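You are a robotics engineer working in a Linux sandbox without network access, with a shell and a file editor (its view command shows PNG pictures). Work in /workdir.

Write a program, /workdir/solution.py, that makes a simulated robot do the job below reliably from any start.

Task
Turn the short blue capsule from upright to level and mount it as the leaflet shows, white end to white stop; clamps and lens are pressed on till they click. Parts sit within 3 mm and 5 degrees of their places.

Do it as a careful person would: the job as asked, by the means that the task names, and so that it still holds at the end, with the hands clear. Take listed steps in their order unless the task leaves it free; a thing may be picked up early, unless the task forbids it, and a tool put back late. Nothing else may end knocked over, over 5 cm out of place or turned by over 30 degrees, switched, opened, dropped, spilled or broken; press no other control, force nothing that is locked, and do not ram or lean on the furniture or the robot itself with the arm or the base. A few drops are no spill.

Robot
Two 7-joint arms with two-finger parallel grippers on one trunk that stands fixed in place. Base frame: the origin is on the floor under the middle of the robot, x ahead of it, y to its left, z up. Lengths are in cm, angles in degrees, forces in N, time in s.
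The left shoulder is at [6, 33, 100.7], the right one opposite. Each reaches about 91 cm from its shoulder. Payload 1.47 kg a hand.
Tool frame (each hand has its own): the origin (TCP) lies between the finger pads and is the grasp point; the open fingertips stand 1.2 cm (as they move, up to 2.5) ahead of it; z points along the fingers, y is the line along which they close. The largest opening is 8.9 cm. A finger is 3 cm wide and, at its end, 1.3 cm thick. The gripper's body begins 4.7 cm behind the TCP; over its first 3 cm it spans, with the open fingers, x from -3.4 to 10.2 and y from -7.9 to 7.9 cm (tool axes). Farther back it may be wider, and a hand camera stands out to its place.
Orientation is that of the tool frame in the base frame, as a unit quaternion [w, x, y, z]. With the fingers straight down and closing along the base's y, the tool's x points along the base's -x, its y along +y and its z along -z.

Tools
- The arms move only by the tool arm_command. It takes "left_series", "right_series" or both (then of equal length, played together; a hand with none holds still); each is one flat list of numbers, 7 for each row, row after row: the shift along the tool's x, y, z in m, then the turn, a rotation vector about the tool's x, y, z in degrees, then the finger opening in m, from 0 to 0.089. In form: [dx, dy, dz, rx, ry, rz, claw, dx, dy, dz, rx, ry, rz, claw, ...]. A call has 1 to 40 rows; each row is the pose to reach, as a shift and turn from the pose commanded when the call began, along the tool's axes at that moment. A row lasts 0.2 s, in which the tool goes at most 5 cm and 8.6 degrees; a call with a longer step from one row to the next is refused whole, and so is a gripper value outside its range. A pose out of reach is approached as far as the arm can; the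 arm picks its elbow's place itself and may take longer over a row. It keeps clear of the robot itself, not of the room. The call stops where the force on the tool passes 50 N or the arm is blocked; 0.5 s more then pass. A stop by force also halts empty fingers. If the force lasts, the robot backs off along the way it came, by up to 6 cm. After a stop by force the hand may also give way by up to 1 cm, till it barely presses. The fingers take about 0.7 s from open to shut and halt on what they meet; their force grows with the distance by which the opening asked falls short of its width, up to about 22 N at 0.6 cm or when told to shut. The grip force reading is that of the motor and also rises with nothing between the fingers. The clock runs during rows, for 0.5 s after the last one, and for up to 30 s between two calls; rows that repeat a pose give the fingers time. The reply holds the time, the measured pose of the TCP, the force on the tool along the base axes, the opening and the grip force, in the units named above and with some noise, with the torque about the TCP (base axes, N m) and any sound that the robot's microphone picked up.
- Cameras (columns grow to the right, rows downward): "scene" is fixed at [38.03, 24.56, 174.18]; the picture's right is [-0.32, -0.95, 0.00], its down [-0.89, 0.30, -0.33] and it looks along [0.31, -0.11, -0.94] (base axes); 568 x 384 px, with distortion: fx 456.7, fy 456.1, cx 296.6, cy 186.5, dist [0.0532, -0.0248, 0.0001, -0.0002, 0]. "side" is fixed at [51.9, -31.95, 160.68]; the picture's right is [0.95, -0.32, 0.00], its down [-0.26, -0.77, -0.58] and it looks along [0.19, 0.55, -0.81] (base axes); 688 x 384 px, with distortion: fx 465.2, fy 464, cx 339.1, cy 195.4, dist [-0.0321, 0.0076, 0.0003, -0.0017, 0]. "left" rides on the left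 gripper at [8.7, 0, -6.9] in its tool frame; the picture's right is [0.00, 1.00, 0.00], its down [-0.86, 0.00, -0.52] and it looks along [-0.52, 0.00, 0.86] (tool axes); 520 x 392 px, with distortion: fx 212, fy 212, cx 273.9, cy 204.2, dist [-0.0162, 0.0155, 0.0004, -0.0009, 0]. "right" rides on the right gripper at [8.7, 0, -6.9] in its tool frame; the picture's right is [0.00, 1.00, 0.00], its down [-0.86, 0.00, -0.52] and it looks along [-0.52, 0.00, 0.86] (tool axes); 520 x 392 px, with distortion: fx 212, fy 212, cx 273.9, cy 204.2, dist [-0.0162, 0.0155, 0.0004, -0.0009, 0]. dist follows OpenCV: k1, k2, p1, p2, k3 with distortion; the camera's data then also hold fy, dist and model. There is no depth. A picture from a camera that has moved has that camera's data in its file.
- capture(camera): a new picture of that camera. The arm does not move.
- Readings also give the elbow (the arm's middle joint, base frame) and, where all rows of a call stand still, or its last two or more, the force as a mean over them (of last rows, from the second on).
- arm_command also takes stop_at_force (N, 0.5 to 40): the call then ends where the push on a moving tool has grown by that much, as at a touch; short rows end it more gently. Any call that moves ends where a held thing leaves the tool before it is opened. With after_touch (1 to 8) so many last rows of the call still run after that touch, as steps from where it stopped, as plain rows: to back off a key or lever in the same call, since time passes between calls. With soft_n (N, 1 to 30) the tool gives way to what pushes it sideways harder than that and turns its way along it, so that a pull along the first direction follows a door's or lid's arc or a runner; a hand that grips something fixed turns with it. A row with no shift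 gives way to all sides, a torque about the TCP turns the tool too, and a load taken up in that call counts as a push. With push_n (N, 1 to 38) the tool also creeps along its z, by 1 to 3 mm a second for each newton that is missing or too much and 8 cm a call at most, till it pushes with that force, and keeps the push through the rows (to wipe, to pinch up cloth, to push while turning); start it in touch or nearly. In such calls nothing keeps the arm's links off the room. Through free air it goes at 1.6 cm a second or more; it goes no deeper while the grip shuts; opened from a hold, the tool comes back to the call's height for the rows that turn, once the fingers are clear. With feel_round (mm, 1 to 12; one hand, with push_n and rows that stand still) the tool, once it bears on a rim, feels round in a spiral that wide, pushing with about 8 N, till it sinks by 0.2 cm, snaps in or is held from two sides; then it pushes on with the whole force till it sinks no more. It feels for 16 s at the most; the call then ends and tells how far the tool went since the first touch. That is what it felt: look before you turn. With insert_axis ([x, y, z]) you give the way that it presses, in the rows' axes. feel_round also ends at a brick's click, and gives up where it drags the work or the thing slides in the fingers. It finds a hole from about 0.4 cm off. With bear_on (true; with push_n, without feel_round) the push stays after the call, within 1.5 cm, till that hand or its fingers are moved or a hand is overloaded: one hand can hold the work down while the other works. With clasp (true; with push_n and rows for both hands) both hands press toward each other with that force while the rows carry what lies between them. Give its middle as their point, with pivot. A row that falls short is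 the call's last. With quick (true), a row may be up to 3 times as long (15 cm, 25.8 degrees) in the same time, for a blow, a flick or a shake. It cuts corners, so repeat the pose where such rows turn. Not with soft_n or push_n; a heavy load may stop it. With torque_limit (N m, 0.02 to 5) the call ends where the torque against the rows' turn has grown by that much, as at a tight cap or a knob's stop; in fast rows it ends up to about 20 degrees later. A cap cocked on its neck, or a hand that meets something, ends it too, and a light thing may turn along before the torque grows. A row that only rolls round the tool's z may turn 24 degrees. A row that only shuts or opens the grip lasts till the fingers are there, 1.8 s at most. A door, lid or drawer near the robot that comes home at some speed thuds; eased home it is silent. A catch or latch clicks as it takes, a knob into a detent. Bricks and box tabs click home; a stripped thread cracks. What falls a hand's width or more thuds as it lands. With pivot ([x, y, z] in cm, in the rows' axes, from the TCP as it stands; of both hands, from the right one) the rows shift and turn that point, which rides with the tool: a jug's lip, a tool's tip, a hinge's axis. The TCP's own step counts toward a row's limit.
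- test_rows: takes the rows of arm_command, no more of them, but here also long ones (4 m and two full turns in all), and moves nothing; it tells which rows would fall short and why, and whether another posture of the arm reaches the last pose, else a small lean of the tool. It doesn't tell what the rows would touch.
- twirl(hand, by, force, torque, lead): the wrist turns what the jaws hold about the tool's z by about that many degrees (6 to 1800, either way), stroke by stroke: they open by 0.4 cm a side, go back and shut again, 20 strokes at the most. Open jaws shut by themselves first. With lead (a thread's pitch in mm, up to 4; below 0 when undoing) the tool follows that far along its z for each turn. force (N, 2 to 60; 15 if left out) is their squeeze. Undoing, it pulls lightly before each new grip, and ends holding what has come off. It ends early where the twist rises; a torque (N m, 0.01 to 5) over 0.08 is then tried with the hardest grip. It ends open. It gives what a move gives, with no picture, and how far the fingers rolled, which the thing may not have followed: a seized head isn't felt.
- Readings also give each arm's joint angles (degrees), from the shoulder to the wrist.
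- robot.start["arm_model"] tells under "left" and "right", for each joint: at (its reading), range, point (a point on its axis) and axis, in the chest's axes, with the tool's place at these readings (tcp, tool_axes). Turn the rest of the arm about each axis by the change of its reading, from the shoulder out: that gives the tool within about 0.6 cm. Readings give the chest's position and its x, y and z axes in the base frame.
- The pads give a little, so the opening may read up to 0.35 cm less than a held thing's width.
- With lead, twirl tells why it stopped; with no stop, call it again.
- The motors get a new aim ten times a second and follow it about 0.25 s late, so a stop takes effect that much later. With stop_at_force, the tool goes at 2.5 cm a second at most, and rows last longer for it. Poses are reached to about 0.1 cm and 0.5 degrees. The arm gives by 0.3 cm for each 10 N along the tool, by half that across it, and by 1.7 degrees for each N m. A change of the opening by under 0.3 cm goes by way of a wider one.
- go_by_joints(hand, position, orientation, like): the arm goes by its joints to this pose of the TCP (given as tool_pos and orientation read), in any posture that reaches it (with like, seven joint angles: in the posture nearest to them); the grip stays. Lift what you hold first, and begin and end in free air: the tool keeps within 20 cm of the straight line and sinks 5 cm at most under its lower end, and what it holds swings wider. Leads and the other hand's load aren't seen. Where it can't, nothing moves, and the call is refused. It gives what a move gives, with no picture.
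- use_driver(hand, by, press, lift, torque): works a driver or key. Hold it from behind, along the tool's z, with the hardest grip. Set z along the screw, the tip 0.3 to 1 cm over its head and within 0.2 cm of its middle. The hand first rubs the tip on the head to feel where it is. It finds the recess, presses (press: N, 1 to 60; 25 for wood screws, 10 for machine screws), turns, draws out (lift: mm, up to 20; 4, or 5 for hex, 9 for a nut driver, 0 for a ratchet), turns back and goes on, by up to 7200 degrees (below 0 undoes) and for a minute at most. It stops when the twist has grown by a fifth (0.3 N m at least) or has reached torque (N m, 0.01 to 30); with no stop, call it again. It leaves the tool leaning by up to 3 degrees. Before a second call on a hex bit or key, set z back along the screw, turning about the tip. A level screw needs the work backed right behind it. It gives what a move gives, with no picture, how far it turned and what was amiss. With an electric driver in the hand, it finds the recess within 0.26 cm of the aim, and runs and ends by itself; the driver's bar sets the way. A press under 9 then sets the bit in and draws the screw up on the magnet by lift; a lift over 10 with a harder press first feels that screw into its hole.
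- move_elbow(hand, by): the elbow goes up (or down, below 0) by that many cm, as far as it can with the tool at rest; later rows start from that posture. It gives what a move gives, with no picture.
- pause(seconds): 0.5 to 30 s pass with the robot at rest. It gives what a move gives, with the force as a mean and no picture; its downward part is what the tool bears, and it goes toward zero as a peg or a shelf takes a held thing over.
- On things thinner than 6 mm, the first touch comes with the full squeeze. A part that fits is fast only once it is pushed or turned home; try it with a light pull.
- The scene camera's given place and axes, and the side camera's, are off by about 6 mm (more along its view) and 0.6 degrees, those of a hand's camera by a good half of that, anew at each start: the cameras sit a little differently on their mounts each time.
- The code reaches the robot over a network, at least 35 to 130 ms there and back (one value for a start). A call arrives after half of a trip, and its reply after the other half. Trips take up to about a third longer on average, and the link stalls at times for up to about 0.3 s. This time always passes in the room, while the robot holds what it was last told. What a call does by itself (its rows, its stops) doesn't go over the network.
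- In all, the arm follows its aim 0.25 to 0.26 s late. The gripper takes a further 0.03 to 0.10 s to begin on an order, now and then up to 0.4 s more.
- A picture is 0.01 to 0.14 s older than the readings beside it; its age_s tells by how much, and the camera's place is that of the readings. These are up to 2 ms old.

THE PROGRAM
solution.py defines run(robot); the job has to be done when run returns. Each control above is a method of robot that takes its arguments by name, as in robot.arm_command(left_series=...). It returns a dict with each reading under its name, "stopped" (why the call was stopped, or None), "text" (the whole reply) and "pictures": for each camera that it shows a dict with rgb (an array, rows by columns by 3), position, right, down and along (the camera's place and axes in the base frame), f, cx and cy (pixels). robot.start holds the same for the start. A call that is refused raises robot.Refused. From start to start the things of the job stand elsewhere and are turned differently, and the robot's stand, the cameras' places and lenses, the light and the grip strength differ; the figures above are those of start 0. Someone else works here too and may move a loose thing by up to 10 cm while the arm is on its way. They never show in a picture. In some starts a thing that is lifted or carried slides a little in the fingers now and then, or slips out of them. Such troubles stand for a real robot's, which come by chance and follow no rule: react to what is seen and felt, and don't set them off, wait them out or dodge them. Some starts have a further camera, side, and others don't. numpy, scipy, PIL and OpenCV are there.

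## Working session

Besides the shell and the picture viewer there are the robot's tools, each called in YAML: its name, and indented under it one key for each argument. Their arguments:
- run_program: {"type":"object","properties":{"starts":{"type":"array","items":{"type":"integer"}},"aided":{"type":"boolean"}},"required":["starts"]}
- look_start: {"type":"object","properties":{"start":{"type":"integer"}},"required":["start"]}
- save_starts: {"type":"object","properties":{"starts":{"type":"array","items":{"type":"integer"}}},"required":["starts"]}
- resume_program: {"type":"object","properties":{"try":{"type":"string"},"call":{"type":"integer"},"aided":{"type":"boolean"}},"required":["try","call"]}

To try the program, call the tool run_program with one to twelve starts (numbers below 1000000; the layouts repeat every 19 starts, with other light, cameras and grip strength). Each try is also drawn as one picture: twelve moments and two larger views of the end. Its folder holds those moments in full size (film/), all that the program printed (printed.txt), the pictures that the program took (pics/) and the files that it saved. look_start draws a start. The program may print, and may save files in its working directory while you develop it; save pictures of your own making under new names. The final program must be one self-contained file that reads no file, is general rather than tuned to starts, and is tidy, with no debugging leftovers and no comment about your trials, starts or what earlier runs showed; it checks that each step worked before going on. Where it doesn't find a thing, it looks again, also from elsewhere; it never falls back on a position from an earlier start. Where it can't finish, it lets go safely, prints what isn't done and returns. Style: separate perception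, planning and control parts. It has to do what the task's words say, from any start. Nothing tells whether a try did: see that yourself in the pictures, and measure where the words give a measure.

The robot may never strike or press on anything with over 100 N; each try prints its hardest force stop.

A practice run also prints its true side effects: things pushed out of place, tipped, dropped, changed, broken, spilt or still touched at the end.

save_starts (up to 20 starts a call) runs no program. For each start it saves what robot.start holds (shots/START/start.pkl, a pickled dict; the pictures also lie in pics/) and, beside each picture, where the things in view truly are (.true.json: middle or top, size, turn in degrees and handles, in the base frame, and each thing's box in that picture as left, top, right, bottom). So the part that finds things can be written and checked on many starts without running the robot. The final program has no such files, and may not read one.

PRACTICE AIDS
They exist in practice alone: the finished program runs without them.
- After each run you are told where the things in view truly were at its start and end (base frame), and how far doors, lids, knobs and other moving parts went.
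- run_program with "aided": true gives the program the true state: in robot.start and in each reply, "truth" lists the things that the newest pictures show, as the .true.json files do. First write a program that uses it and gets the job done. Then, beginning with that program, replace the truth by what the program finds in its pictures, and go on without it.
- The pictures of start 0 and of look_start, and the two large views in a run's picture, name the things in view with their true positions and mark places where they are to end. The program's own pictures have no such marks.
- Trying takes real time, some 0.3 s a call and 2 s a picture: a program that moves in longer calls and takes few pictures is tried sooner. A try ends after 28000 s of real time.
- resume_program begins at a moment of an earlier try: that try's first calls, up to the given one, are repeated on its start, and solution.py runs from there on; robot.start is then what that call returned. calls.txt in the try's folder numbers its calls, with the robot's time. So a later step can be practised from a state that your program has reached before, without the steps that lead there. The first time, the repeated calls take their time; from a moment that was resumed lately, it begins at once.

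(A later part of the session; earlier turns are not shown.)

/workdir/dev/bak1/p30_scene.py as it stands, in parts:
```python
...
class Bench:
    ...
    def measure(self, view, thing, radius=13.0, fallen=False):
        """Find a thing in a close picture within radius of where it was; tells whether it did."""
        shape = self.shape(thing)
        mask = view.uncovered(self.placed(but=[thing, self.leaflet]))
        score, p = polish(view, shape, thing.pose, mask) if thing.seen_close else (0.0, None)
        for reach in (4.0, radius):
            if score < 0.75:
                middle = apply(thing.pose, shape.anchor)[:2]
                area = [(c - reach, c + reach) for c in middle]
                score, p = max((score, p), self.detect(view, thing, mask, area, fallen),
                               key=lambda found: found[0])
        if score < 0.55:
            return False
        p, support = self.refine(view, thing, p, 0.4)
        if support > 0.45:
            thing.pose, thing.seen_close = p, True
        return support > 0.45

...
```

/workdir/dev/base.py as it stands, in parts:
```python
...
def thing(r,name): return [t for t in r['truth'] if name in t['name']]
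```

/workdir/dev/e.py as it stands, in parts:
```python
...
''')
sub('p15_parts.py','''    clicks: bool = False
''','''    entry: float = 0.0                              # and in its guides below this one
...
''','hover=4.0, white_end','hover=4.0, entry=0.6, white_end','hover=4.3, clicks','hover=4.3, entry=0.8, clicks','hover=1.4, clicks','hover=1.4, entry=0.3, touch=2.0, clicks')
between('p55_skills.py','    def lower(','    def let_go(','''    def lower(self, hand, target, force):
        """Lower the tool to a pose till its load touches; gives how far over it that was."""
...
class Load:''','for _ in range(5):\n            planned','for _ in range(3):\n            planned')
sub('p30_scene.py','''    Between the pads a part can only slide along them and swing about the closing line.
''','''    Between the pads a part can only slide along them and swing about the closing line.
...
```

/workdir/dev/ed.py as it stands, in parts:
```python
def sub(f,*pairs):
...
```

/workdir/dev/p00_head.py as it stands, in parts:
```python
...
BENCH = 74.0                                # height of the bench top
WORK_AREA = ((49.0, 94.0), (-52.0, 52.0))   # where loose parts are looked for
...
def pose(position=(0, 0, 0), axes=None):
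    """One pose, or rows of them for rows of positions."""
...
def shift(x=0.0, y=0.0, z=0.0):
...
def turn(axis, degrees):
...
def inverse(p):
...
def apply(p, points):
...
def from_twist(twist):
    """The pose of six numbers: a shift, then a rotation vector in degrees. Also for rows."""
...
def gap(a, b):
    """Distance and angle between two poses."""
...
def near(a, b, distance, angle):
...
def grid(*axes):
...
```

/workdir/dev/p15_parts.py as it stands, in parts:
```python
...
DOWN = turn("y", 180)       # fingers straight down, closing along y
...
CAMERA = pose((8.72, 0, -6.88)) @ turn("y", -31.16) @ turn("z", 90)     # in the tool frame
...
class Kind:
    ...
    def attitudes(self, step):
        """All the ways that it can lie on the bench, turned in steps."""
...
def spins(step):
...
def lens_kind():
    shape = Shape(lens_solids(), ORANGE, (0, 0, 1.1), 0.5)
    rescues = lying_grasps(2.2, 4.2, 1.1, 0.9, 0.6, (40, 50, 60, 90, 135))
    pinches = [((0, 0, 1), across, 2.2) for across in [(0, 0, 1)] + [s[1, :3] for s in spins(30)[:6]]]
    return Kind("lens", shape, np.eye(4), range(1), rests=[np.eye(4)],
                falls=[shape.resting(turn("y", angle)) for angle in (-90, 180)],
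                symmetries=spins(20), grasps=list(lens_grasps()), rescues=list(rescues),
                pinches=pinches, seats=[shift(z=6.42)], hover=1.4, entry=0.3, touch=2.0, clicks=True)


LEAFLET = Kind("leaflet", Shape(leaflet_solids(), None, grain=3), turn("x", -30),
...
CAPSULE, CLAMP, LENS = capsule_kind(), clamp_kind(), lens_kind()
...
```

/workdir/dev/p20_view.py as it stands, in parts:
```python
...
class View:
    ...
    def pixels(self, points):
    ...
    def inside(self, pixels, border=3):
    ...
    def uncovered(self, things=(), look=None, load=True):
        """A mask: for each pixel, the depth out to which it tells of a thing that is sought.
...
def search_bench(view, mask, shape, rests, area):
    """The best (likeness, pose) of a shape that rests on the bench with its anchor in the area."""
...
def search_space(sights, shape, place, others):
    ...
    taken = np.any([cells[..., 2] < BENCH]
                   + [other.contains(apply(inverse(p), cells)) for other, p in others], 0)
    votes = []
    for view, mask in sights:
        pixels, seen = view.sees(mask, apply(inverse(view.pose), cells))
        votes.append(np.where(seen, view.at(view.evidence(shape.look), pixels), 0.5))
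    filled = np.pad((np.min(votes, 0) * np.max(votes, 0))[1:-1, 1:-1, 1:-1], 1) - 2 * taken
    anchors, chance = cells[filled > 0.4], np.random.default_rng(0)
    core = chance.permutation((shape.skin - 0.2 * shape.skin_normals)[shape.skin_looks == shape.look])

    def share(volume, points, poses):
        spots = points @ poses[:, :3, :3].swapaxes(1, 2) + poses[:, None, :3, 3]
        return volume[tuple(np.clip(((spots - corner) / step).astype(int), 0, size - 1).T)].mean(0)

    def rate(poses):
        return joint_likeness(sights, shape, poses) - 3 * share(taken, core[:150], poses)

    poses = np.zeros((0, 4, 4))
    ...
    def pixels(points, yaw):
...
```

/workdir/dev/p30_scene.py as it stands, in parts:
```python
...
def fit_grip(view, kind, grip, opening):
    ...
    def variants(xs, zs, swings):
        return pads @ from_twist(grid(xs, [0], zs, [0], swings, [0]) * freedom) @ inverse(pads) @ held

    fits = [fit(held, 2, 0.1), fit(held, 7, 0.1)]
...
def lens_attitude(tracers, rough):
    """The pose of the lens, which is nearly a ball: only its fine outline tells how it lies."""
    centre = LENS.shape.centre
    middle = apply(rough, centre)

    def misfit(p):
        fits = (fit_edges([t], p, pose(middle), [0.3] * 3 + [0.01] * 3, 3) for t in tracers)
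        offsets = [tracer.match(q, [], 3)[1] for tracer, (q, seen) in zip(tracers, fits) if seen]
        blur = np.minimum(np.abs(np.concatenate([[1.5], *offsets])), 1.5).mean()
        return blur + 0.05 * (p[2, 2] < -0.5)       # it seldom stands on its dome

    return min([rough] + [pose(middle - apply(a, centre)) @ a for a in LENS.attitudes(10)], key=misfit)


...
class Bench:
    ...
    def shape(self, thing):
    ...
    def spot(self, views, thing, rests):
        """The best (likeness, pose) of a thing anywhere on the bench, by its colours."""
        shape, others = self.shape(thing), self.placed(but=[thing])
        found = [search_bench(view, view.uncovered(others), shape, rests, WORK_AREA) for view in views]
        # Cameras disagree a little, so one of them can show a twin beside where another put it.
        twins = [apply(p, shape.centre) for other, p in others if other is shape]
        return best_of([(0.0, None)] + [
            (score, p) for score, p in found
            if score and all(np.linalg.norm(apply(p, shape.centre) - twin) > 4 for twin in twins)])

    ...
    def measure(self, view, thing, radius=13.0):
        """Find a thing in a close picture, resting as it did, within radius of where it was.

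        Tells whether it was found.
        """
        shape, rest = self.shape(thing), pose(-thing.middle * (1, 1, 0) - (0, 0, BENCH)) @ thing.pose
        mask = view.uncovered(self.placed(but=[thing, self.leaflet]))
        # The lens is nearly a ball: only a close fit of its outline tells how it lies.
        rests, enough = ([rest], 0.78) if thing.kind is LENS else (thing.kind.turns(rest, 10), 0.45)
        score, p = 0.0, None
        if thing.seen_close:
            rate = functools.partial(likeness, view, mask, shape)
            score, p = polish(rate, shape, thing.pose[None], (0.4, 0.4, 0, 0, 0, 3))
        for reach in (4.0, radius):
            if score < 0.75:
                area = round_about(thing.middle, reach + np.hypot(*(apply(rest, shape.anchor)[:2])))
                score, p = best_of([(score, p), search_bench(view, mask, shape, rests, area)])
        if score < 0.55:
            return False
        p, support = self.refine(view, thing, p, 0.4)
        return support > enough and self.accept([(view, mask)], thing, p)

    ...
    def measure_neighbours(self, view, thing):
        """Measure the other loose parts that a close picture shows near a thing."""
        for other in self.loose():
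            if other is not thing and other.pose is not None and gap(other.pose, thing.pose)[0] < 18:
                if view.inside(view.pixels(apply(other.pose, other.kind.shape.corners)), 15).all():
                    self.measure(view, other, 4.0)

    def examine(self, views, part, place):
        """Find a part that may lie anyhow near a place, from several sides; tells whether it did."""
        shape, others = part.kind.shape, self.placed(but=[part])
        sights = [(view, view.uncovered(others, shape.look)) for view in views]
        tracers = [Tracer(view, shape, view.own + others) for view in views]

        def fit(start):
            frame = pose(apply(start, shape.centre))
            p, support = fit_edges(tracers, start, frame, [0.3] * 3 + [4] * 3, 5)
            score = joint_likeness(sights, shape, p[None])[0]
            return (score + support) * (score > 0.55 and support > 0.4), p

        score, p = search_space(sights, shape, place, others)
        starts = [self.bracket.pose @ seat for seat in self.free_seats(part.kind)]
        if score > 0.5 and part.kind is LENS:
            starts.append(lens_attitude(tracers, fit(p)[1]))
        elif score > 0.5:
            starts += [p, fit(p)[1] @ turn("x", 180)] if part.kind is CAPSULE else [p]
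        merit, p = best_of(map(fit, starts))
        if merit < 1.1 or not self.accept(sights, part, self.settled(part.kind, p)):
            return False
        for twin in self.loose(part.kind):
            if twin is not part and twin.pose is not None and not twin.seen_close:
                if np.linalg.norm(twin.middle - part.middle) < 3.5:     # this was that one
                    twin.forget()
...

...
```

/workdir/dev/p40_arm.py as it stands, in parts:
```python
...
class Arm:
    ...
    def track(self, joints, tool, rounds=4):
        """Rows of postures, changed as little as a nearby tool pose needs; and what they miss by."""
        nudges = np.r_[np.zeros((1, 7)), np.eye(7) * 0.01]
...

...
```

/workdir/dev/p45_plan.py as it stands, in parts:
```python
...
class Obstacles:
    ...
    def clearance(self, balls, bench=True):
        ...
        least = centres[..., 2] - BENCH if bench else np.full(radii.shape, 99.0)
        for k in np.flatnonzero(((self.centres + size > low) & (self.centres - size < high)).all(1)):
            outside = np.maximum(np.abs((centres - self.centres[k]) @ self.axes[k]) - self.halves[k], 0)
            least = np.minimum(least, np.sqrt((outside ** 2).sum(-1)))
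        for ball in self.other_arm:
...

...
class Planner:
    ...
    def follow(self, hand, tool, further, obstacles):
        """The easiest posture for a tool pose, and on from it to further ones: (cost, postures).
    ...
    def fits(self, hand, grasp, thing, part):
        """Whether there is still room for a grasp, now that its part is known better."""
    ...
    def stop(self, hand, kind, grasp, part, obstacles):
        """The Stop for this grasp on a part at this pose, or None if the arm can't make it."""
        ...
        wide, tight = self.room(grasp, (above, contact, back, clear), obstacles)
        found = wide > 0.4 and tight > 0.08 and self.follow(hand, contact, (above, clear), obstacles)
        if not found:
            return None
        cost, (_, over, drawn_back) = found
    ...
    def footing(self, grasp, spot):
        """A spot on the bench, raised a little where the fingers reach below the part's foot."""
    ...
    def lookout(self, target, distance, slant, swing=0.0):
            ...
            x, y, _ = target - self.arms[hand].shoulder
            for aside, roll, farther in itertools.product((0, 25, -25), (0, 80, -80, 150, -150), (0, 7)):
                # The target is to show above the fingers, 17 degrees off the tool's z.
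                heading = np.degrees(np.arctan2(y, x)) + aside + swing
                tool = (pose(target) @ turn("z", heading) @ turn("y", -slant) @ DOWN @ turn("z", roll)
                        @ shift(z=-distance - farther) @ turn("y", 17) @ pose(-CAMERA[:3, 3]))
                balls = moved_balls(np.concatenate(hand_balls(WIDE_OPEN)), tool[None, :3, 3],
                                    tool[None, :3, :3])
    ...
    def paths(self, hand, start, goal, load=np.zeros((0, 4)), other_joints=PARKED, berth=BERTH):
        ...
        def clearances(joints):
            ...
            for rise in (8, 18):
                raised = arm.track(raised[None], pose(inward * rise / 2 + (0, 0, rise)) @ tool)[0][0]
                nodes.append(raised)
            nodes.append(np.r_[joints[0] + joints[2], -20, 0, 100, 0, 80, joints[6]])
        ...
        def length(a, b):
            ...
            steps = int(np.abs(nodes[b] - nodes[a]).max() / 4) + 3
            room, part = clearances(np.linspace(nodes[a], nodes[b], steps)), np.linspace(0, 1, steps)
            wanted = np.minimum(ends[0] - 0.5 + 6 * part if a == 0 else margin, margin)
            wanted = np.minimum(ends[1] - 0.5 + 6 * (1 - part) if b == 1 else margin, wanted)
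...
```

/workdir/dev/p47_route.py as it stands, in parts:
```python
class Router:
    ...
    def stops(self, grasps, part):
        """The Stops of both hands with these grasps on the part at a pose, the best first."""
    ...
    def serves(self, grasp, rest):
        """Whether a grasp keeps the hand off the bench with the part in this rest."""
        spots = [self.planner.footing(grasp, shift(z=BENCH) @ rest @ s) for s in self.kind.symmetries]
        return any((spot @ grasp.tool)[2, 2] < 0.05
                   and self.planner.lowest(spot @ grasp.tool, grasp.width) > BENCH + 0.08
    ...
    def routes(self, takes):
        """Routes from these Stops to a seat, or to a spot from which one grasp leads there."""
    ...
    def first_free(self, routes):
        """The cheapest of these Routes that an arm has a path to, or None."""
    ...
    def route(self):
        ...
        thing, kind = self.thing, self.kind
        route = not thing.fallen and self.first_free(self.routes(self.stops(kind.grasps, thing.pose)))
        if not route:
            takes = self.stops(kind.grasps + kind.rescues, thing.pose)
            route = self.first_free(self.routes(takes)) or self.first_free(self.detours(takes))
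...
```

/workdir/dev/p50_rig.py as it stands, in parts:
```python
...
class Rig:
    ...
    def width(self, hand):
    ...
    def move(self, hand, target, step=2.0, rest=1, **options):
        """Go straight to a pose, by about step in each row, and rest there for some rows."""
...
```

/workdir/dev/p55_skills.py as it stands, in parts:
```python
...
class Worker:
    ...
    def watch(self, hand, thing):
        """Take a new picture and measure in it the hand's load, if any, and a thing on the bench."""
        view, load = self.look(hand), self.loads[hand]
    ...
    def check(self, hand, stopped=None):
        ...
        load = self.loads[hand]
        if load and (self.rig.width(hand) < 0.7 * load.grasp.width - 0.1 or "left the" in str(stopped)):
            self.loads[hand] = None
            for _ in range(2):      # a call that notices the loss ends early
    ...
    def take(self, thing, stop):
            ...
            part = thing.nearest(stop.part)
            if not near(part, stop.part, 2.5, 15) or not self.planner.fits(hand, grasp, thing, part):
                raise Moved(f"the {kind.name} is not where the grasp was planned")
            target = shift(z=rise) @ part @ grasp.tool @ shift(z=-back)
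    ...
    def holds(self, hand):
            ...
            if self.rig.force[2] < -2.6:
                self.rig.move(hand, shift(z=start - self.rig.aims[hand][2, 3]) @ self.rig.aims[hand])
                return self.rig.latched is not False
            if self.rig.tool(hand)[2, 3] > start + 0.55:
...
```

```bash
cd /workdir/dev; python - <<'P'
from ed import *
sub('p15_parts.py',
'''    pinches = [((0, 0, 1), across, 2.2) for across in [(0, 0, 1)] + [s[1, :3] for s in spins(30)[:6]]]
''','''    directions = [(0, 0, 1)] + [spin[1, :3] for spin in spins(30)[:6]]
    pinches = [((0, 0, 1), across, 2.2) for across in directions]
''',
'''                pinches=pinches, seats=[shift(z=6.42)], hover=1.4, entry=0.3, touch=2.0, clicks=True)
''','''                pinches=pinches, seats=[shift(z=6.42)],
                hover=1.4, entry=0.3, touch=2.0, clicks=True)
''')
sub('p20_view.py',
'''    core = chance.permutation((shape.skin - 0.2 * shape.skin_normals)[shape.skin_looks == shape.look])
''','''    under_skin = shape.skin - 0.2 * shape.skin_normals
    core = chance.permutation(under_skin[shape.skin_looks == shape.look])
''')
sub('p30_scene.py',
'''        return pads @ from_twist(grid(xs, [0], zs, [0], swings, [0]) * freedom) @ inverse(pads) @ held
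''','''        slips = from_twist(grid(xs, [0], zs, [0], swings, [0]) * freedom)
        return pads @ slips @ inverse(pads) @ held
''',
'''    return min([rough] + [pose(middle - apply(a, centre)) @ a for a in LENS.attitudes(10)], key=misfit)
''','''    resting = [pose(middle - apply(turned, centre)) @ turned for turned in LENS.attitudes(10)]
    return min([rough] + resting, key=misfit)
''',
'''        found = [search_bench(view, view.uncovered(others), shape, rests, WORK_AREA) for view in views]
''','''        found = [search_bench(view, view.uncovered(others), shape, rests, WORK_AREA)
                 for view in views]
''',
'''        shape, rest = self.shape(thing), pose(-thing.middle * (1, 1, 0) - (0, 0, BENCH)) @ thing.pose
''','''        shape = self.shape(thing)
        rest = pose(-thing.middle * (1, 1, 0) - (0, 0, BENCH)) @ thing.pose
''',
'''            if other is not thing and other.pose is not None and gap(other.pose, thing.pose)[0] < 18:
                if view.inside(view.pixels(apply(other.pose, other.kind.shape.corners)), 15).all():
                    self.measure(view, other, 4.0)
''','''            if other is thing or other.pose is None or gap(other.pose, thing.pose)[0] >= 18:
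                continue
            if view.inside(view.pixels(apply(other.pose, other.kind.shape.corners)), 15).all():
                self.measure(view, other, 4.0)
''',
'''"""Find a part that may lie anyhow near a place, from several sides; tells whether it did."""''',
'''"""Find a part that lies anyhow near a place, from several sides; tells if it did."""''')
sub('p40_arm.py',
'''"""Rows of postures, changed as little as a nearby tool pose needs; and what they miss by."""''',
'''"""Rows of postures, changed as little as a nearby tool pose needs; and their misses."""''')
sub('p45_plan.py',
'''        for k in np.flatnonzero(((self.centres + size > low) & (self.centres - size < high)).all(1)):
            outside = np.maximum(np.abs((centres - self.centres[k]) @ self.axes[k]) - self.halves[k], 0)
''','''        close = ((self.centres + size > low) & (self.centres - size < high)).all(1)
        for centre, axes, half in zip(self.centres[close], self.axes[close], self.halves[close]):
            outside = np.maximum(np.abs((centres - centre) @ axes) - half, 0)
''',
'''        found = wide > 0.4 and tight > 0.08 and self.follow(hand, contact, (above, clear), obstacles)
        if not found:
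''','''        roomy = wide > 0.4 and tight > 0.08
        found = roomy and self.follow(hand, contact, (above, clear), obstacles)
        if not found:
''',
'''            for aside, roll, farther in itertools.product((0, 25, -25), (0, 80, -80, 150, -150), (0, 7)):
''','''            for aside, roll, farther in grid((0, 25, -25), (0, 80, -80, 150, -150), (0, 7)):
''',
'''                tool = (pose(target) @ turn("z", heading) @ turn("y", -slant) @ DOWN @ turn("z", roll)
                        @ shift(z=-distance - farther) @ turn("y", 17) @ pose(-CAMERA[:3, 3]))
''','''                sight = pose(target) @ turn("z", heading) @ turn("y", -slant) @ DOWN
                tool = (sight @ turn("z", roll) @ shift(z=-distance - farther) @ turn("y", 17)
                        @ pose(-CAMERA[:3, 3]))
''',
'''                raised = arm.track(raised[None], pose(inward * rise / 2 + (0, 0, rise)) @ tool)[0][0]
''','''                higher = pose(inward * rise / 2 + (0, 0, rise)) @ tool
                raised = arm.track(raised[None], higher)[0][0]
''',
'''            room, part = clearances(np.linspace(nodes[a], nodes[b], steps)), np.linspace(0, 1, steps)
''','''            room = clearances(np.linspace(nodes[a], nodes[b], steps))
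            part = np.linspace(0, 1, steps)
''')
sub('p47_route.py',
'''        spots = [self.planner.footing(grasp, shift(z=BENCH) @ rest @ s) for s in self.kind.symmetries]
''','''        spots = [self.planner.footing(grasp, shift(z=BENCH) @ rest @ symmetry)
                 for symmetry in self.kind.symmetries]
''',
'''        route = not thing.fallen and self.first_free(self.routes(self.stops(kind.grasps, thing.pose)))
        if not route:
''','''        route = None
        if not thing.fallen:
            route = self.first_free(self.routes(self.stops(kind.grasps, thing.pose)))
        if not route:
''')
sub('p55_skills.py',
'''"""Take a new picture and measure in it the hand's load, if any, and a thing on the bench."""''',
'''"""Take a new picture; measure in it the hand's load, if any, and a thing on the bench."""''',
'''        if load and (self.rig.width(hand) < 0.7 * load.grasp.width - 0.1 or "left the" in str(stopped)):
''','''        felt_leaving = "left the" in str(stopped)
        if load and (felt_leaving or self.rig.width(hand) < 0.7 * load.grasp.width - 0.1):
''',
'''            if not near(part, stop.part, 2.5, 15) or not self.planner.fits(hand, grasp, thing, part):
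''','''            if not (near(part, stop.part, 2.5, 15) and self.planner.fits(hand, grasp, thing, part)):
''',
'''                self.rig.move(hand, shift(z=start - self.rig.aims[hand][2, 3]) @ self.rig.aims[hand])
''','''                raised = self.rig.aims[hand]
                self.rig.move(hand, shift(z=start - raised[2, 3]) @ raised)
''')
P
awk 'length>100 {print FILENAME":"FNR": "length}' p[0-9]*.py; export OMP_NUM_THREADS=1 OPENBLAS_NUM_THREADS=1; ./build.sh; cat tplan.py; (time python tplan.py 0 3) 2>&1 | tail -20
```

```text
2373 lines
exec(open('lib.py').read())
LF={0:(92,8,-85),1:(94,-14,-80),2:(76.5,13,-92),3:(87,-1.5,-81),4:(86,1,-86),5:(81,3,-98),6:(91,4,-90),7:(83,7.5,-83),8:(96,-16.5,-78),9:(90,-16.5,-98),10:(86,-7.5,-80),11:(89.5,-7,-75),12:(90,4,-99),13:(77.6,-7.3,-99),14:(93.5,2,-99),15:(87,-10,-97),16:(86.5,-12,-90),17:(88,6,-97),18:(84.5,-7,-88)}
def setup(s):
    d=pickle.load(open(f'../shots/{s}/start.pkl','rb')); b=Bench(); T=truth_of(s)
    for t in T:
        for th in b.things:
            if th.pose is None and th.kind.name==t['name'].split()[-1]: th.pose=true_pose(t); break
    x,y,a=LF[s]; b.leaflet.pose=shift(x,y,74)@turn('z',a)@LEAFLET.stand
    return d,b
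def desc(st,kind):
    c=st.part@st.grasp.tool
    return f"{st.hand[0]} g{(kind.grasps+kind.rescues).index(st.grasp)} w{st.grasp.width} gc{st.grasp.cost:.1f} tilt{np.degrees(np.arccos(-c[2,2])):.0f} c={st.cost:.1f} q={st.joints['above'].round().astype(int)}"
def play(d,b,tag):
    P=Planner(d,b); q={h:PARKED for h in HANDS}
    for th in(b.bracket,b.parts[0]):
        t0=time.time(); h,j=P.lookout(apply(th.pose,th.kind.shape.corners.mean(0)),27,45 if th.kind is CAPSULE else 20); print(tag,' look',h,P.arms[h].tool(j)[:3,3],j.round(),len(P.paths(h,PARKED,j)[0]),'%.1fs'%(time.time()-t0))
    for kind in(CAPSULE,CLAMP,CLAMP,LENS):
        for it in range(3):
            t0=time.time()
            try:
                r=cheapest(Router(P,p,collections.Counter()).route() for p in b.loose(kind)); t1=time.time(); h=r.take.hand; o=q[HANDS[1-HANDS.index(h)]]
                p1=P.paths(h,q[h],r.take.joints['clear'],np.zeros((0,4)),o); keep=r.thing.pose; r.thing.pose=None
                load=np.c_[apply(inverse(r.take.grasp.tool),kind.shape.skin[::8]),np.full(len(kind.shape.skin[::8]),0.3)]
                p2=P.paths(h,r.take.joints['above'],r.leave.joints['above'],load,o)
                if not p1 or not p2: raise Trouble(f'path {len(p1)} {len(p2)} '+desc(r.take,kind)+desc(r.leave,kind))
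                p1,p2=p1[0],p2[0]
            except Trouble as e: print(tag,'  FAIL',kind.name,e); return False
            print(tag,' ',kind.name,desc(r.take,kind),'->',desc(r.leave,kind),'SEAT' if r.seat is not None else f'DOWN {to_twist(r.leave.part)[[0,1,5]]}',len(p1),len(p2),f'{t1-t0:.1f}s {time.time()-t1:.1f}s')
            if r.seat is not None: b.set_seat(r.thing,r.seat); break
            r.thing.pose=r.leave.part
    return True
if __name__=='__main__':
  for s in range(int(sys.argv[1]),int(sys.argv[2])):
    d,b=setup(s); play(d,b,s)
0   capsule l g21 w5.6 gc0.6 tilt80 c=0.7 q=[  57   32   -6  106 -106   59  140] -> l g21 w5.6 gc0.6 tilt10 c=0.0 q=[ 18  43   0  72   6  56 143] SEAT 2 2 2.2s 0.7s
0   clamp l g0 w7.8 gc0.0 tilt0 c=0.0 q=[ -6  32   1  87  -1  61 -82] -> l g0 w7.8 gc0.0 tilt0 c=0.2 q=[ 17  41   1  71   0  67 146] SEAT 1 1 5.0s 0.6s
0   clamp l g3 w7.8 gc0.6 tilt20 c=0.0 q=[ 15  30  -1  90 -20  67 116] -> l g3 w7.8 gc0.6 tilt20 c=0.1 q=[ 19  45   0  71  15  49 -41] SEAT 1 2 1.8s 0.5s
0   lens l g1 w2.2 gc0.2 tilt10 c=0.3 q=[-13  29   1  96   1  45  -8] -> l g1 w2.2 gc0.2 tilt10 c=0.2 q=[ 19  41   1  75   2  54 -14] SEAT 1 1 5.6s 0.2s
1  look right [ 66.41 -19.8   93.39] [   6.   21.    1.   99.   26.   49. -130.] 2 0.3s
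1  look right [ 64.1  -41.32 100.34] [ -5.   6.  -7. 113.  24.  40. 132.] 1 0.2s
1   capsule r g33 w5.6 gc1.0 tilt50 c=0.3 q=[   4   21  -15  121  -27  -13 -152] -> r g33 w5.6 gc1.0 tilt40 c=0.3 q=[ 24  30   1 102 -59  34  94] SEAT 1 1 1.7s 0.7s
1   clamp r g1 w7.8 gc0.2 tilt10 c=0.0 q=[ 32  46   0  66   7  61 -41] -> r g1 w7.8 gc0.2 tilt10 c=0.1 q=[18 45 -1 66 -7 61 45] SEAT 1 1 5.2s 0.4s
1   clamp l g3 w7.8 gc0.6 tilt20 c=0.0 q=[   5   38    0   76   18   77 -126] -> l g3 w7.8 gc0.6 tilt20 c=0.1 q=[38 43 -1 75 -5 43 17] SEAT 1 1 1.9s 0.4s
1   lens l g3 w2.2 gc0.6 tilt20 c=0.2 q=[11 37  1 86  3 37 -7] -> l g3 w2.2 gc0.6 tilt20 c=0.6 q=[37 56  0 54 -6 51 15] SEAT 1 1 7.1s 0.3s
2  look left [61.68 10.09 93.39] [  12.   19.    5.  104.   25.   47. -130.] 1 0.4s
2  look right [ 55.87 -19.66 100.34] [  8.  -7.   3. 128.  25.  38. 130.] 1 0.4s
2   capsule l g30 w5.6 gc0.6 tilt60 c=0.4 q=[ 54  41  -1  80 -72  56 -70] -> l g30 w5.6 gc0.6 tilt30 c=0.1 q=[ 17  36   3  86  34  57 -98] SEAT 2 2 2.4s 0.7s
2   clamp l g0 w7.8 gc0.0 tilt0 c=0.0 q=[ -5  23   1 100  -1  56 -88] -> l g0 w7.8 gc0.0 tilt0 c=0.2 q=[ 23  37   1  79  -1  64 106] SEAT 1 1 6.0s 0.5s
2   clamp l g0 w7.8 gc0.0 tilt0 c=0.0 q=[  6  12  -2 116   1  52 -92] -> l g0 w7.8 gc0.0 tilt0 c=0.2 q=[ 31  44   2  66  -2  69 -66] SEAT 1 1 2.0s 0.4s
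2   lens l g2 w2.2 gc0.2 tilt10 c=0.3 q=[ 12  30   0  90  -2  70 -10] -> l g2 w2.2 gc0.2 tilt10 c=0.2 q=[ 32  41   0  74 -11  66 -83] SEAT 1 1 10.3s 0.3s

real	1m1.697s
user	1m0.892s
sys	0m0.269s
```

run_program:
  starts: [300,301,302,303,304,305,306,307,308,309,310,311]
  aided: false

```text
start 300: the program ran to its end; ended at 302 s after 161 calls; force stops 0; side effects: none; picture: runs/035_start300/film.png
truly, at the start (base frame, cm): capsule bracket middle [68.4, 0.2, 76.6], turned -178.0 degrees; short blue capsule middle [59.9, -23.4, 82.5], turned -169.0 degrees; black strap clamp middle [72.9, 21.3, 77.5], turned -115.0 degrees; black strap clamp middle [57.1, 10.6, 77.5], turned -92.0 degrees; orange lens middle [60.7, -13.3, 75.1], turned 133.0 degrees
truly, at the end (base frame, cm): capsule bracket middle [68.5, 0.4, 76.6], turned -178.0 degrees; short blue capsule middle [68.5, 0.3, 78.5], turned -178.0 degrees; black strap clamp middle [73.1, 0.5, 78.4], turned -178.0 degrees; black strap clamp middle [63.9, 0.2, 78.4], turned 2.0 degrees; orange lens middle [68.5, 0.3, 81.5], turned 136.0 degrees
Done: capsule, both clamps and lens are mounted.

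start 301: the program ran to its end; ended at 373 s after 197 calls; force stops 0; side effects: none; picture: runs/035_start301/film.png
truly, at the start (base frame, cm): capsule bracket middle [63.2, -5.0, 76.6], turned -143.0 degrees; short blue capsule middle [54.6, -24.9, 82.5], turned -170.0 degrees; black strap clamp middle [74.9, 18.5, 77.5], turned -69.0 degrees; black strap clamp middle [61.0, 10.8, 77.5], turned -82.0 degrees; orange lens middle [69.5, -19.0, 75.1], turned -3.0 degrees
truly, at the end (base frame, cm): capsule bracket middle [63.1, -5.0, 76.6], turned -143.0 degrees; short blue capsule middle [63.1, -5.1, 78.5], turned -143.0 degrees; black strap clamp middle [66.8, -2.3, 78.4], turned 37.0 degrees; black strap clamp middle [59.4, -7.8, 78.4], turned -144.0 degrees; orange lens middle [63.1, -5.1, 81.5], turned -6.0 degrees
Trouble: the left arm does not reach its aim.
Done: capsule, both clamps and lens are mounted.

start 302: the program ran to its end; ended at 618 s after 312 calls; force stops 0; side effects: none; picture: runs/035_start302/film.png
truly, at the start (base frame, cm): capsule bracket middle [70.8, -2.8, 76.6], turned -64.0 degrees; short blue capsule middle [54.7, -11.9, 82.5], turned -153.0 degrees; black strap clamp middle [61.1, 20.5, 77.5], turned -69.0 degrees; black strap clamp middle [73.4, 25.3, 77.5], turned -70.0 degrees; orange lens middle [56.1, 4.7, 75.1], turned 107.0 degrees
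truly, at the end (base frame, cm): capsule bracket middle [71.0, -2.7, 76.6], turned -64.0 degrees; short blue capsule middle [71.0, -2.7, 78.5], turned -64.0 degrees; black strap clamp middle [68.9, 1.4, 78.4], turned 116.0 degrees; black strap clamp middle [73.0, -6.9, 78.4], turned -64.0 degrees; orange lens middle [71.0, -2.7, 81.5], turned 90.0 degrees
Trouble: the capsule slipped out of the fingers.
Trouble: the capsule slipped out of the fingers.
Trouble: the capsule slipped out of the fingers.
Done: capsule, both clamps and lens are mounted.

start 303: the program ran to its end; ended at 323 s after 154 calls; force stops 0; side effects: cm capsule on the floor; picture: runs/035_start303/film.png
truly, at the start (base frame, cm): capsule bracket middle [69.2, 0.5, 76.6], turned 43.0 degrees; short blue capsule middle [60.8, -29.2, 82.5], turned -146.0 degrees; black strap clamp middle [61.3, 27.8, 77.5], turned -86.0 degrees; black strap clamp middle [74.5, 18.4, 77.5], turned -50.0 degrees; orange lens middle [67.8, 20.5, 75.1], turned 1.0 degrees
truly, at the end (base frame, cm): capsule bracket middle [69.2, 0.5, 76.6], turned 43.0 degrees; short blue capsule middle [17.9, 58.6, 2.3], turned 22.0 degrees; black strap clamp middle [61.3, 27.8, 77.5], turned -86.0 degrees; black strap clamp middle [74.5, 18.4, 77.5], turned -50.0 degrees; orange lens middle [67.8, 20.5, 75.1], turned 1.0 degrees
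Trouble: the capsule slipped out of the fingers.
Trouble: the capsule is nowhere to be seen.
Trouble: the capsule is nowhere to be seen.
Trouble: the capsule is nowhere to be seen.
Not mounted: capsule, clamp, clamp, lens

start 304: the program ran to its end; ended at 333 s after 183 calls; force stops 0; side effects: none; picture: runs/035_start304/film.png
truly, at the start (base frame, cm): capsule bracket middle [71.2, 9.4, 76.6], turned 128.0 degrees; short blue capsule middle [60.4, -7.0, 82.5], turned -173.0 degrees; black strap clamp middle [66.9, 38.8, 77.5], turned -77.0 degrees; black strap clamp middle [63.8, 25.6, 77.5], turned -88.0 degrees; orange lens middle [68.0, 46.0, 75.1], turned -35.0 degrees
truly, at the end (base frame, cm): capsule bracket middle [71.2, 9.5, 76.6], turned 128.0 degrees; short blue capsule middle [71.2, 9.6, 78.5], turned 128.0 degrees; black strap clamp middle [68.4, 13.2, 78.4], turned 127.0 degrees; black strap clamp middle [74.0, 5.9, 78.4], turned 128.0 degrees; orange lens middle [71.2, 9.6, 81.5], turned -62.0 degrees
Trouble: the lens is not where the grasp was planned.
Done: capsule, both clamps and lens are mounted.

start 305: the program ran to its end; ended at 317 s after 169 calls; force stops 0; side effects: none; picture: runs/035_start305/film.png
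truly, at the start (base frame, cm): capsule bracket middle [69.3, -12.3, 76.6], turned 156.0 degrees; short blue capsule middle [71.8, -38.5, 82.5], turned 174.0 degrees; black strap clamp middle [64.6, 20.5, 77.5], turned -126.0 degrees; black strap clamp middle [64.8, 5.8, 77.5], turned -111.0 degrees; orange lens middle [75.3, 18.4, 75.1], turned 23.0 degrees
truly, at the end (base frame, cm): capsule bracket middle [69.3, -12.3, 76.6], turned 156.0 degrees; short blue capsule middle [69.2, -12.3, 78.5], turned 156.0 degrees; black strap clamp middle [65.1, -10.4, 78.4], turned -24.0 degrees; black strap clamp middle [73.5, -14.2, 78.4], turned 156.0 degrees; orange lens middle [69.2, -12.3, 81.5], turned 12.0 degrees
Done: capsule, both clamps and lens are mounted.

start 306: the program ran to its end; ended at 498 s after 250 calls; force stops 0; side effects: none; picture: runs/035_start306/film.png
truly, at the start (base frame, cm): capsule bracket middle [63.2, 2.2, 76.6], turned 81.0 degrees; short blue capsule middle [61.8, -14.0, 82.5], turned -166.0 degrees; black strap clamp middle [62.7, 36.5, 77.5], turned -85.0 degrees; black strap clamp middle [56.4, 29.6, 77.5], turned -95.0 degrees; orange lens middle [60.6, 21.7, 75.1], turned -4.0 degrees
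truly, at the end (base frame, cm): capsule bracket middle [63.2, 2.1, 76.6], turned 80.0 degrees; short blue capsule middle [63.1, 2.1, 78.5], turned 80.0 degrees; black strap clamp middle [62.4, -2.4, 78.4], turned 80.0 degrees; black strap clamp middle [63.9, 6.7, 78.4], turned -99.0 degrees; orange lens middle [63.1, 2.1, 81.5], turned 133.0 degrees
Trouble: the lens is not where the grasp was planned.
Trouble: the lens slipped out of the fingers.
Done: capsule, both clamps and lens are mounted.

start 307: the program ran to its end; ended at 685 s after 345 calls; force stops 0; side effects: none; picture: runs/035_start307/film.png
truly, at the start (base frame, cm): capsule bracket middle [71.6, -10.0, 76.6], turned 31.0 degrees; short blue capsule middle [55.1, -27.5, 82.5], turned 178.0 degrees; black strap clamp middle [67.7, 31.4, 77.5], turned -112.0 degrees; black strap clamp middle [62.0, 15.3, 77.5], turned -49.0 degrees; orange lens middle [71.7, 4.1, 75.1], turned -178.0 degrees
truly, at the end (base frame, cm): capsule bracket middle [71.6, -9.9, 76.6], turned 31.0 degrees; short blue capsule middle [71.6, -9.8, 78.5], turned 31.0 degrees; black strap clamp middle [67.7, -12.3, 78.4], turned 32.0 degrees; black strap clamp middle [75.5, -7.5, 78.4], turned -149.0 degrees; orange lens middle [71.6, -9.8, 81.5], turned -156.0 degrees
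Trouble: the capsule slipped out of the fingers.
Trouble: the capsule is not where the grasp was planned.
Trouble: the capsule is not where the grasp was planned.
Done: capsule, both clamps and lens are mounted.

start 308: the program ran to its end; ended at 284 s after 154 calls; force stops 0; side effects: none; picture: runs/035_start308/film.png
truly, at the start (base frame, cm): capsule bracket middle [67.5, -8.0, 76.6], turned -101.0 degrees; short blue capsule middle [62.5, -39.1, 82.5], turned -168.0 degrees; black strap clamp middle [64.5, 18.0, 77.5], turned -117.0 degrees; black strap clamp middle [67.4, 6.4, 77.5], turned -97.0 degrees; orange lens middle [67.4, 25.2, 75.1], turned 38.0 degrees
truly, at the end (base frame, cm): capsule bracket middle [67.3, -7.8, 76.6], turned -100.0 degrees; short blue capsule middle [67.3, -7.8, 78.5], turned -100.0 degrees; black strap clamp middle [66.5, -12.4, 78.4], turned -100.0 degrees; black strap clamp middle [68.2, -3.3, 78.4], turned -100.0 degrees; orange lens middle [67.3, -7.8, 81.5], turned 27.0 degrees
Done: capsule, both clamps and lens are mounted.

start 309: the program ran to its end; ended at 458 s after 234 calls; force stops 0; side effects: none; picture: runs/035_start309/film.png
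truly, at the start (base frame, cm): capsule bracket middle [61.0, -2.2, 76.6], turned -99.0 degrees; short blue capsule middle [70.4, -23.1, 82.5], turned -159.0 degrees; black strap clamp middle [74.4, 27.5, 77.5], turned -71.0 degrees; black strap clamp middle [66.2, 16.3, 77.5], turned -62.0 degrees; orange lens middle [73.7, -7.0, 75.1], turned 7.0 degrees
truly, at the end (base frame, cm): capsule bracket middle [61.0, -2.2, 76.6], turned -99.0 degrees; short blue capsule middle [61.0, -2.2, 78.5], turned -98.0 degrees; black strap clamp middle [60.4, -6.8, 78.4], turned -99.0 degrees; black strap clamp middle [61.7, 2.3, 78.4], turned -99.0 degrees; orange lens middle [61.0, -2.2, 81.5], turned 81.0 degrees
Trouble: the capsule slipped out of the fingers.
Trouble: the lens is not where the grasp was planned.
Done: capsule, both clamps and lens are mounted.

start 310: the program ran to its end; ended at 409 s after 213 calls; force stops 0; side effects: none; picture: runs/035_start310/film.png
truly, at the start (base frame, cm): capsule bracket middle [69.3, -3.4, 76.6], turned 71.0 degrees; short blue capsule middle [75.9, -22.7, 82.5], turned -170.0 degrees; black strap clamp middle [58.3, 28.0, 77.5], turned -122.0 degrees; black strap clamp middle [73.6, 19.1, 77.5], turned -78.0 degrees; orange lens middle [69.4, 34.3, 75.1], turned 104.0 degrees
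truly, at the end (base frame, cm): capsule bracket middle [69.1, -3.4, 76.6], turned 71.0 degrees; short blue capsule middle [69.1, -3.5, 78.5], turned 71.0 degrees; black strap clamp middle [70.6, 1.0, 78.4], turned -109.0 degrees; black strap clamp middle [67.7, -7.8, 78.4], turned -109.0 degrees; orange lens middle [69.1, -3.5, 81.5], turned 78.0 degrees
Done: capsule, both clamps and lens are mounted.

start 311: the program ran to its end; ended at 292 s after 154 calls; force stops 0; side effects: none; picture: runs/035_start311/film.png
truly, at the start (base frame, cm): capsule bracket middle [68.5, 2.1, 76.6], turned -85.0 degrees; short blue capsule middle [62.4, -23.1, 82.5], turned -162.0 degrees; black strap clamp middle [59.2, 31.8, 77.5], turned -105.0 degrees; black strap clamp middle [65.9, 17.2, 77.5], turned -87.0 degrees; orange lens middle [55.0, -7.6, 75.1], turned -177.0 degrees
truly, at the end (base frame, cm): capsule bracket middle [68.2, 1.9, 76.6], turned -85.0 degrees; short blue capsule middle [68.2, 2.0, 78.5], turned -85.0 degrees; black strap clamp middle [67.7, 6.5, 78.4], turned 95.0 degrees; black strap clamp middle [68.6, -2.6, 78.4], turned 95.0 degrees; orange lens middle [68.2, 2.0, 81.5], turned 149.0 degrees
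Done: capsule, both clamps and lens are mounted.
```

```bash
cd /workdir/runs/035_start303; head -c 9000 log.txt | cut -c1-260
```

```text
== overview
   #1 t=1.9 r goj  at [ 43.74 -28.34 108.26] e[-0.03 -0.08  0.04] F[1.  0.5 0.5] w8.91 q[ 27 -20 -16 117  -6  82 -92]  
   #2 t=3.6 r goj  at [ 42.89 -45.64 107.99] e[-0.09  0.04 -0.05] F[-0.7 -0.1 -0.5] w8.91 q[ -9 -18  -8 116  -3  81 -46]  
   #3 t=5.3 r goj  at [ 34.41 -61.58 107.5 ] e[ 0.  -0.1  0. ] F[ 0.   0.3 -0.3] w8.91 q[-43 -15  -2 115   0  80   0]  
   #4 t=7.1 l goj  at [ 49.53  44.98 109.03] e[ 0.02 -0.1   0.05] F[ 0.8  0.  -0.2] w8.89 q[  66  -35  -62  109  -31   81 -112]  
   #5 t=8.7 l goj  at [ 43.02  51.68 113.66] e[-0.11  0.01 -0.03] F[-1.2  0.5  0.7] w8.89 q[ 30 -30 -41 111 -22  82 -74]  
   #6 t=10.2 l goj  at [ 38.68  56.22 112.71] e[0.07 0.01 0.05] F[ 0.8 -0.2 -0.1] w8.89 q[ -6 -22 -22 113 -12  81 -36]  
   #7 t=11.8 l goj  at [ 34.43  61.37 107.51] e[0.02 0.05 0.01] F[-0.9 -0.3 -0.3] w8.89 q[-41 -15  -3 115  -1  80   1]  
  look 0 scene 0.0s 
  look 1 side 0.0s 
    search bracket 0.74 [69.64  1.45 74.  ]  2.8s
    search bracket 0.87 [69.11  1.15 74.  ]  3.3s
    search capsule 1.02 [ 61.55 -28.21  82.48]  0.5s
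    search capsule 0.97 [ 61.16 -28.16  82.48]  0.7s
    search clamp 1.00 [75.17 19.51 74.  ]  0.5s
    search clamp 0.98 [74.2  18.93 74.  ]  0.7s
    search clamp 0.99 [61.71 28.96 74.  ]  0.2s
    search clamp 0.98 [61.1  28.49 74.  ]  0.2s
    search lens 0.96 [68.29 21.63 74.  ]  0.1s
    search lens 0.98 [67.54 21.5  74.  ]  0.1s
== inspect
   #10 t=26.9 l goj  at [ 59.11  42.17 102.43] e[ 0.04 -0.11 -0.08] F[-0.1  0.1 -0.3] w8.89 q[-13   7  -1 101  11  66 -62]  
   #11 t=29.8 l goj  at [67.35  9.17 94.14] e[-0.02  0.17 -0.01] F[-0.6 -0.1  0.2] w8.89 q[  12   29    5   88   22   52 -126]  
   #12 t=31.8 l rows3  at [67.38  9.06 94.2 ] e[0.01 0.06 0.05] F[-0.08  0.13  0.17] w8.89   
  look 2 left 1.0s [ 0.28  0.16  0.31 -0.03 -0.06  0.17]
    search bracket 0.82 [69.19  0.49 74.  ]  4.0s
    refine bracket [69.3   0.46 74.  ] d [ 0.06 -0.1   0.    0.35] 0.89 
== inspect
   #14 t=40.5 l goj  at [ 59.17  42.38 102.47] e[ 0.11 -0.04  0.01] F[0.1 1.  0.5] w8.89 q[-11   7  -3 101  12  66 -63]  
   #15 t=42.7 l goj  at [ 34.47  61.29 107.46] e[ 0.06 -0.03 -0.04] F[-0.2  1.3 -0.3] w8.89 q[-44 -15   0 115   0  80   0]  
   #16 t=44.9 r goj  at [ 48.37 -48.28 103.11] e[-0.    0.02 -0.05] F[ 0.   0.3 -0.1] w8.91 q[-21 -14  -3 125  12  59  65]  
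   #17 t=47.0 r goj  at [ 54.08 -32.5   99.69] e[-0.07  0.01  0.1 ] F[-0.3  0.3 -0.3] w8.91 q[ -1 -13  -3 135  24  37 130]  
   #18 t=48.2 r rows3  at [ 54.06 -32.55  99.72] e[-0.09 -0.04  0.13] F[-0.05  0.05 -0.03] w8.91   
  look 3 right 1.0s [-0.33 -0.19 -0.57  0.03 -0.08  0.1 ]
    search capsule 1.10 [ 61.05 -28.81  82.48]  1.6s
    refine capsule [ 60.79 -29.09  82.48] d [ 0.   -0.04  0.38 -0.  ] 0.91 
ROUTE capsule right g31 c=1.2 q=[-13   1   9 135 103  35  51] at [ 60.79 -29.09  82.48] up[1. 0. 0.] -> right g31 c=0.0 q=[ 16  38   1  79 -21  86 142] at [ 59.83 -27.    76.22] up[0. 0. 1.] DOWN 2.4s
== take
   #20 t=55.3 r goj  at [ 54.39 -31.39  99.03] e[ 0.08  0.01 -0.03] F[-0.7 -0.1  0.2] w8.91 q[ -8 -13   1 138  56  39  97]  
   #21 t=56.8 r goj  at [ 55.77 -32.63  99.82] e[-0.07  0.04 -0.01] F[-0.2 -0.3 -0.2] w8.91 q[-14 -12   4 141  89  40  64]  
   #22 t=57.6 r rows1  at [ 55.77 -32.64  99.85] e[-0.07  0.03  0.02] F[ 0.25  0.14 -0.09] w8.91   
   #23 t=58.8 r rows3  at [ 55.77 -32.64  99.84] e[-0.07  0.03  0.01] F[0.17 0.28 0.06] w8.91   
  look 4 right 0.9s [-0.36 -0.18 -0.58  0.08  0.01  0.08]
    refine capsule [ 60.89 -29.06  82.48] d [ 0.   -0.04 -0.1  -0.  ] 0.91 
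   #25 t=63.2 r rows11 {'stop_at_force': 6} at [ 55.74 -32.49  95.39] e[-0.1 -0.  -0.1] F[0.  1.3 0.1] w8.91   
  look 5 right 0.9s 
    refine capsule [ 60.84 -29.06  82.48] d [ 0.    0.03  0.04 -0.  ] 0.91 
   #27 t=67.6 r rows11 {'stop_at_force': 6} at [ 55.72 -32.54  91.3 ] e[-0.06 -0.07  0.16] F[-0.5  0.   0.5] w8.91   
  look 6 right 1.0s 
    refine capsule [ 60.85 -29.2   82.48] d [ 0.   -0.12  0.07  0.  ] 0.96 
   #29 t=72.0 r rows11 {'stop_at_force': 6} at [ 55.62 -32.71  86.87] e[-0.18 -0.09  0.07] F[-0.5  0.6 -0.2] w8.91   
  look 7 right 0.9s 
    refine capsule [ 60.81 -29.1   82.48] d [ 0.    0.1  -0.03 -0.  ] 0.94 
   #31 t=75.7 r rows9 {'stop_at_force': 6} at [ 57.75 -31.06  85.3 ] e[-0.16 -0.01 -0.  ] F[-0.5 -0.7 -0.8] w8.91   
  look 8 right 0.6s 
    refine capsule [ 60.86 -29.08  82.48] d [ 0.   -0.01 -0.05  0.  ] 0.94 
   #33 t=79.2 r rows9 {'stop_at_force': 6} at [ 60.05 -29.63  83.72] e[-0.06 -0.04 -0.08] F[0.  0.1 0.1] w8.91   
   #34 t=80.9 r rows1  at [ 60.06 -29.65  83.75] e[-0.05 -0.06 -0.05] F[ 0.21 -0.24  0.26] w5.6   
== set_down
   #35 t=82.5 r rows5 {'stop_at_force': 9} at [ 60.13 -29.72  85.36] e[ 0.02 -0.13  0.06] F[ 0.5 -0.4 -1.2] w5.6   
   #36 t=85.4 r rows11  at [ 60.08 -29.54  94.18] e[-0.03  0.05 -0.04] F[-0.4  1.1 -1.4] w5.6   
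  look 9 right 0.0s 
    grip capsule d [ 0.08 -0.    0.34  0.09  0.52 -0.05] 0.91  0.4s
   #38 t=88.8 r goj  at [ 61.33 -17.83  93.95] e[ 0.03 -0.   -0.06] F[-0.2  0.2  0.2] w0.01 q[ -2  13   4 116  64  51  81] stopped (right hand): the held thing left the tool; the commanded pose is now the measured one ['heard: thud, thud']
   #39 t=90.3 r rows1  at [ 61.33 -17.83  93.95] e[0. 0. 0.] F[ 0.09  0.2  -0.07] w8.9   
   #40 t=91.1 r rows1  at [ 61.33 -17.83  93.95] e[0. 0. 0.] F[-0.36 -0.07  0.27] w8.9   
>> Trouble: the capsule slipped out of the fingers.
   #41 t=92.5 r rows4  at [ 61.45 -17.71  97.46] e[ 0.12  0.12 -0.  ] F[-0.1  0.1 -0.4] w8.9   
== track_down
== overview
   #42 t=94.5 r goj  at [ 54.1  -41.47 102.29] e[ 0.04 -0.11 -0.02] F[-0.5  0.2 -0.4] w8.9 q[-13  -2  -8 114  30  67  43]  
   #43 t=96.2 r goj  at [ 34.33 -61.44 107.45] e[-0.08  0.04 -0.05] F[0.8 0.  0.4] w8.9 q[-42 -15  -3 115  -1  80   1]  
  look 10 scene 0.0s 
  look 11 side 0.0s 
    search capsule 0.00 None  0.4s
    search capsule 0.00 None  0.4s
== examine
   #46 t=100.1 l goj  at [ 57.44  40.79 102.9 ] e[-0.04  0.07 -0.09] F[-0.7 -0.6  0.5] w8.89 q[-24  -1  13 111   8  58 -24]  
   #47 t=101.8 l goj  at [62.47  7.57 97.55] e[-0.09  0.1  -0.02] F[-0.3  0.5  0. ] w8.89 q[ 18  13   4 108  17  36 -48]  
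   #48 t=103.8 l rows3  at [62.55  7.5  97.6 ] e[-0.01  0.03  0.03] F[ 0.1  -0.09 -0.07] w8.89   
  look 12 left 0.9s [ 0.27  0.17  0.31 -0.   -0.03  0.16]
   #50 t=106.9 l goj  at [61.37 -5.62 97.49] e[-0.08  0.02  0.02] F[0.3 0.1 0.4] w8.89 q[ 44  39  -2  64 -25  74 -93]  
   #51 t=108.1 l rows3  at [61.37 -5.59 97.49] e[-0.08  0.05  0.02] F[-0.17  0.25  0.  ] w8.89   
  look 13 left 0.9s 
   #53 t=112.3 l goj  at [65.27  2.41 95.47] e[ 0.07 -0.07  0.03] F[ 0.5 -1.  -0.2] w8.89 q[26 39  2 64 -1 74  0]  
   #54 t=115.0 l goj  at [69.57 10.37 97.58] e[-0.1  -0.01  0.11] F[ 0.4 -0.6  1.1] w8.89 q[10 39  3 65 24 73 94]  
   #55 t=116.2 l rows3  at [69.56 10.37 97.55] e[-0.11 -0.01  0.08] F[ 0.13 -0.15 -0.06] w8.89   
  look 14 left 0.9s 
    refine bracket [69.28  0.44 74.  ] d [-0.02 -0.    0.    0.01] 0.88 
    SPACE capsule 0.18 [ 68.52 -17.93  89.95]  20.7s
   #57 t=141.0 l goj  at [ 54.4   -1.76 105.97] e[-0.05 -0.02 -0.07] F[0.1 0.2 0.4] w8.89 q[ 42  17   1  84 -20  73 120]  
   #58 t=142.2 l rows3  at [ 54.39  -1.81 105.96] e[-0.06 -0.07 -0.08] F[-0.18 -0.14 -0.2 ] w8.89   
  look 15 left 0.8s 
    search capsule 0.00 None  0.3s
   #60 t=145.7 l goj  at [ 56.49  25.74 106.05] e[ 0.03 -0.15  0.01] F[-1.   0.1 -0.2] w8.89 q[ 27   0 -11 106 -21  69 124]  
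   #61 t=147.7 l rows3  at [ 56.52  25.91 105.96] e[ 0.06  0.02 -0.08] F[-0.13 -0.04 -0.03] w8.89   
  look 16 left 1.0s 
    search capsule 0.00 None  0.4s
   #63 t=151.9 l goj  at [ 48.77  48.09 106.7 ] e[-0.09  0.11  0.05] F[-0.6 -0.1 -0.8] w8.89 q[ -7  -8  -7 110 -10  75  62]  
   #64 t=154.0 l goj  at [ 34.3   61.31 107.45] e[-0.11 -0.01 -0.05] F[0.7 0.7 0.1] w8.89 q[-42 -15  -2 115   0  80   1]  
   #65 t=156.3 r goj  at [ 47.35 -51.93 106.61] e[ 0.01  0.02 -0.05] F[0.2 0.3 0. ] w8.9 q[-33  -8   3 110  10  75 -62]  
   #66 t=158.3 r goj  at [ 56.76 -38.42 106.04] e[ 0.09 -0.05  0.  ] F[-0.3  0.1  0.4] w8.9 q[ -22    0    8  106   21   69 -124]  
   #67 t=159.5 r rows3  at [ 56.74 -38.47 106.04] e[ 0.07 -0.1   0.  ] F[0.03 0.   0.17] w8.9   
  look 17 right 0.8s 
    search capsule 0.00 None  0.4s
   #69 t=163.3 r goj  at [ 47.34 -51.97 106.67] e[ 0.01  0.02 -0.02] F[ 0.5  0.1 -0.2] w8.9 q[-30  -8   1 110  10  75 -62]  
   #70 t=165.4 r goj  at [ 34.37 -61.36 107.36] e[-0.04  0.12 -0.14] F[ 0.4  0.4 -0.1] w8.9 q[-42 -15  -2 114   0  80   0]  
   #71 t=167.2 l goj  at [ 66.62  29.5  104.35] e[ 0.01 -0.11  0.02] F[ 0.6 -0.1  0.2] w8.89 q[-15   6  16 109  15  38 -46]  
   #72 t=168.5 l rows3  at [ 66.54  29.64 104.35] e[-0.07  0.03  0.02] F[ 0.03 -0.07  0.11] w8.89   
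  look 18 left 0.9s 
    search capsule 0.16 [50.73 36.71 82.48]  2.2s
   #74 t=173.9 l goj  at [ 34.38  61.23 107.42] e[-0.03 -0.09 -0.08] F[ 0.1 -0.3 -0.7] w8.89 q[-42 -15  -2 115   0  80   0]  
   #75 t=176.2 r goj  at [ 54.11 -50.2  105.64] e[-0.17 -0.01 -0.04] F[-0.4  0.   0.4] w8.9 q[-19  -5   2 112  -8  
```

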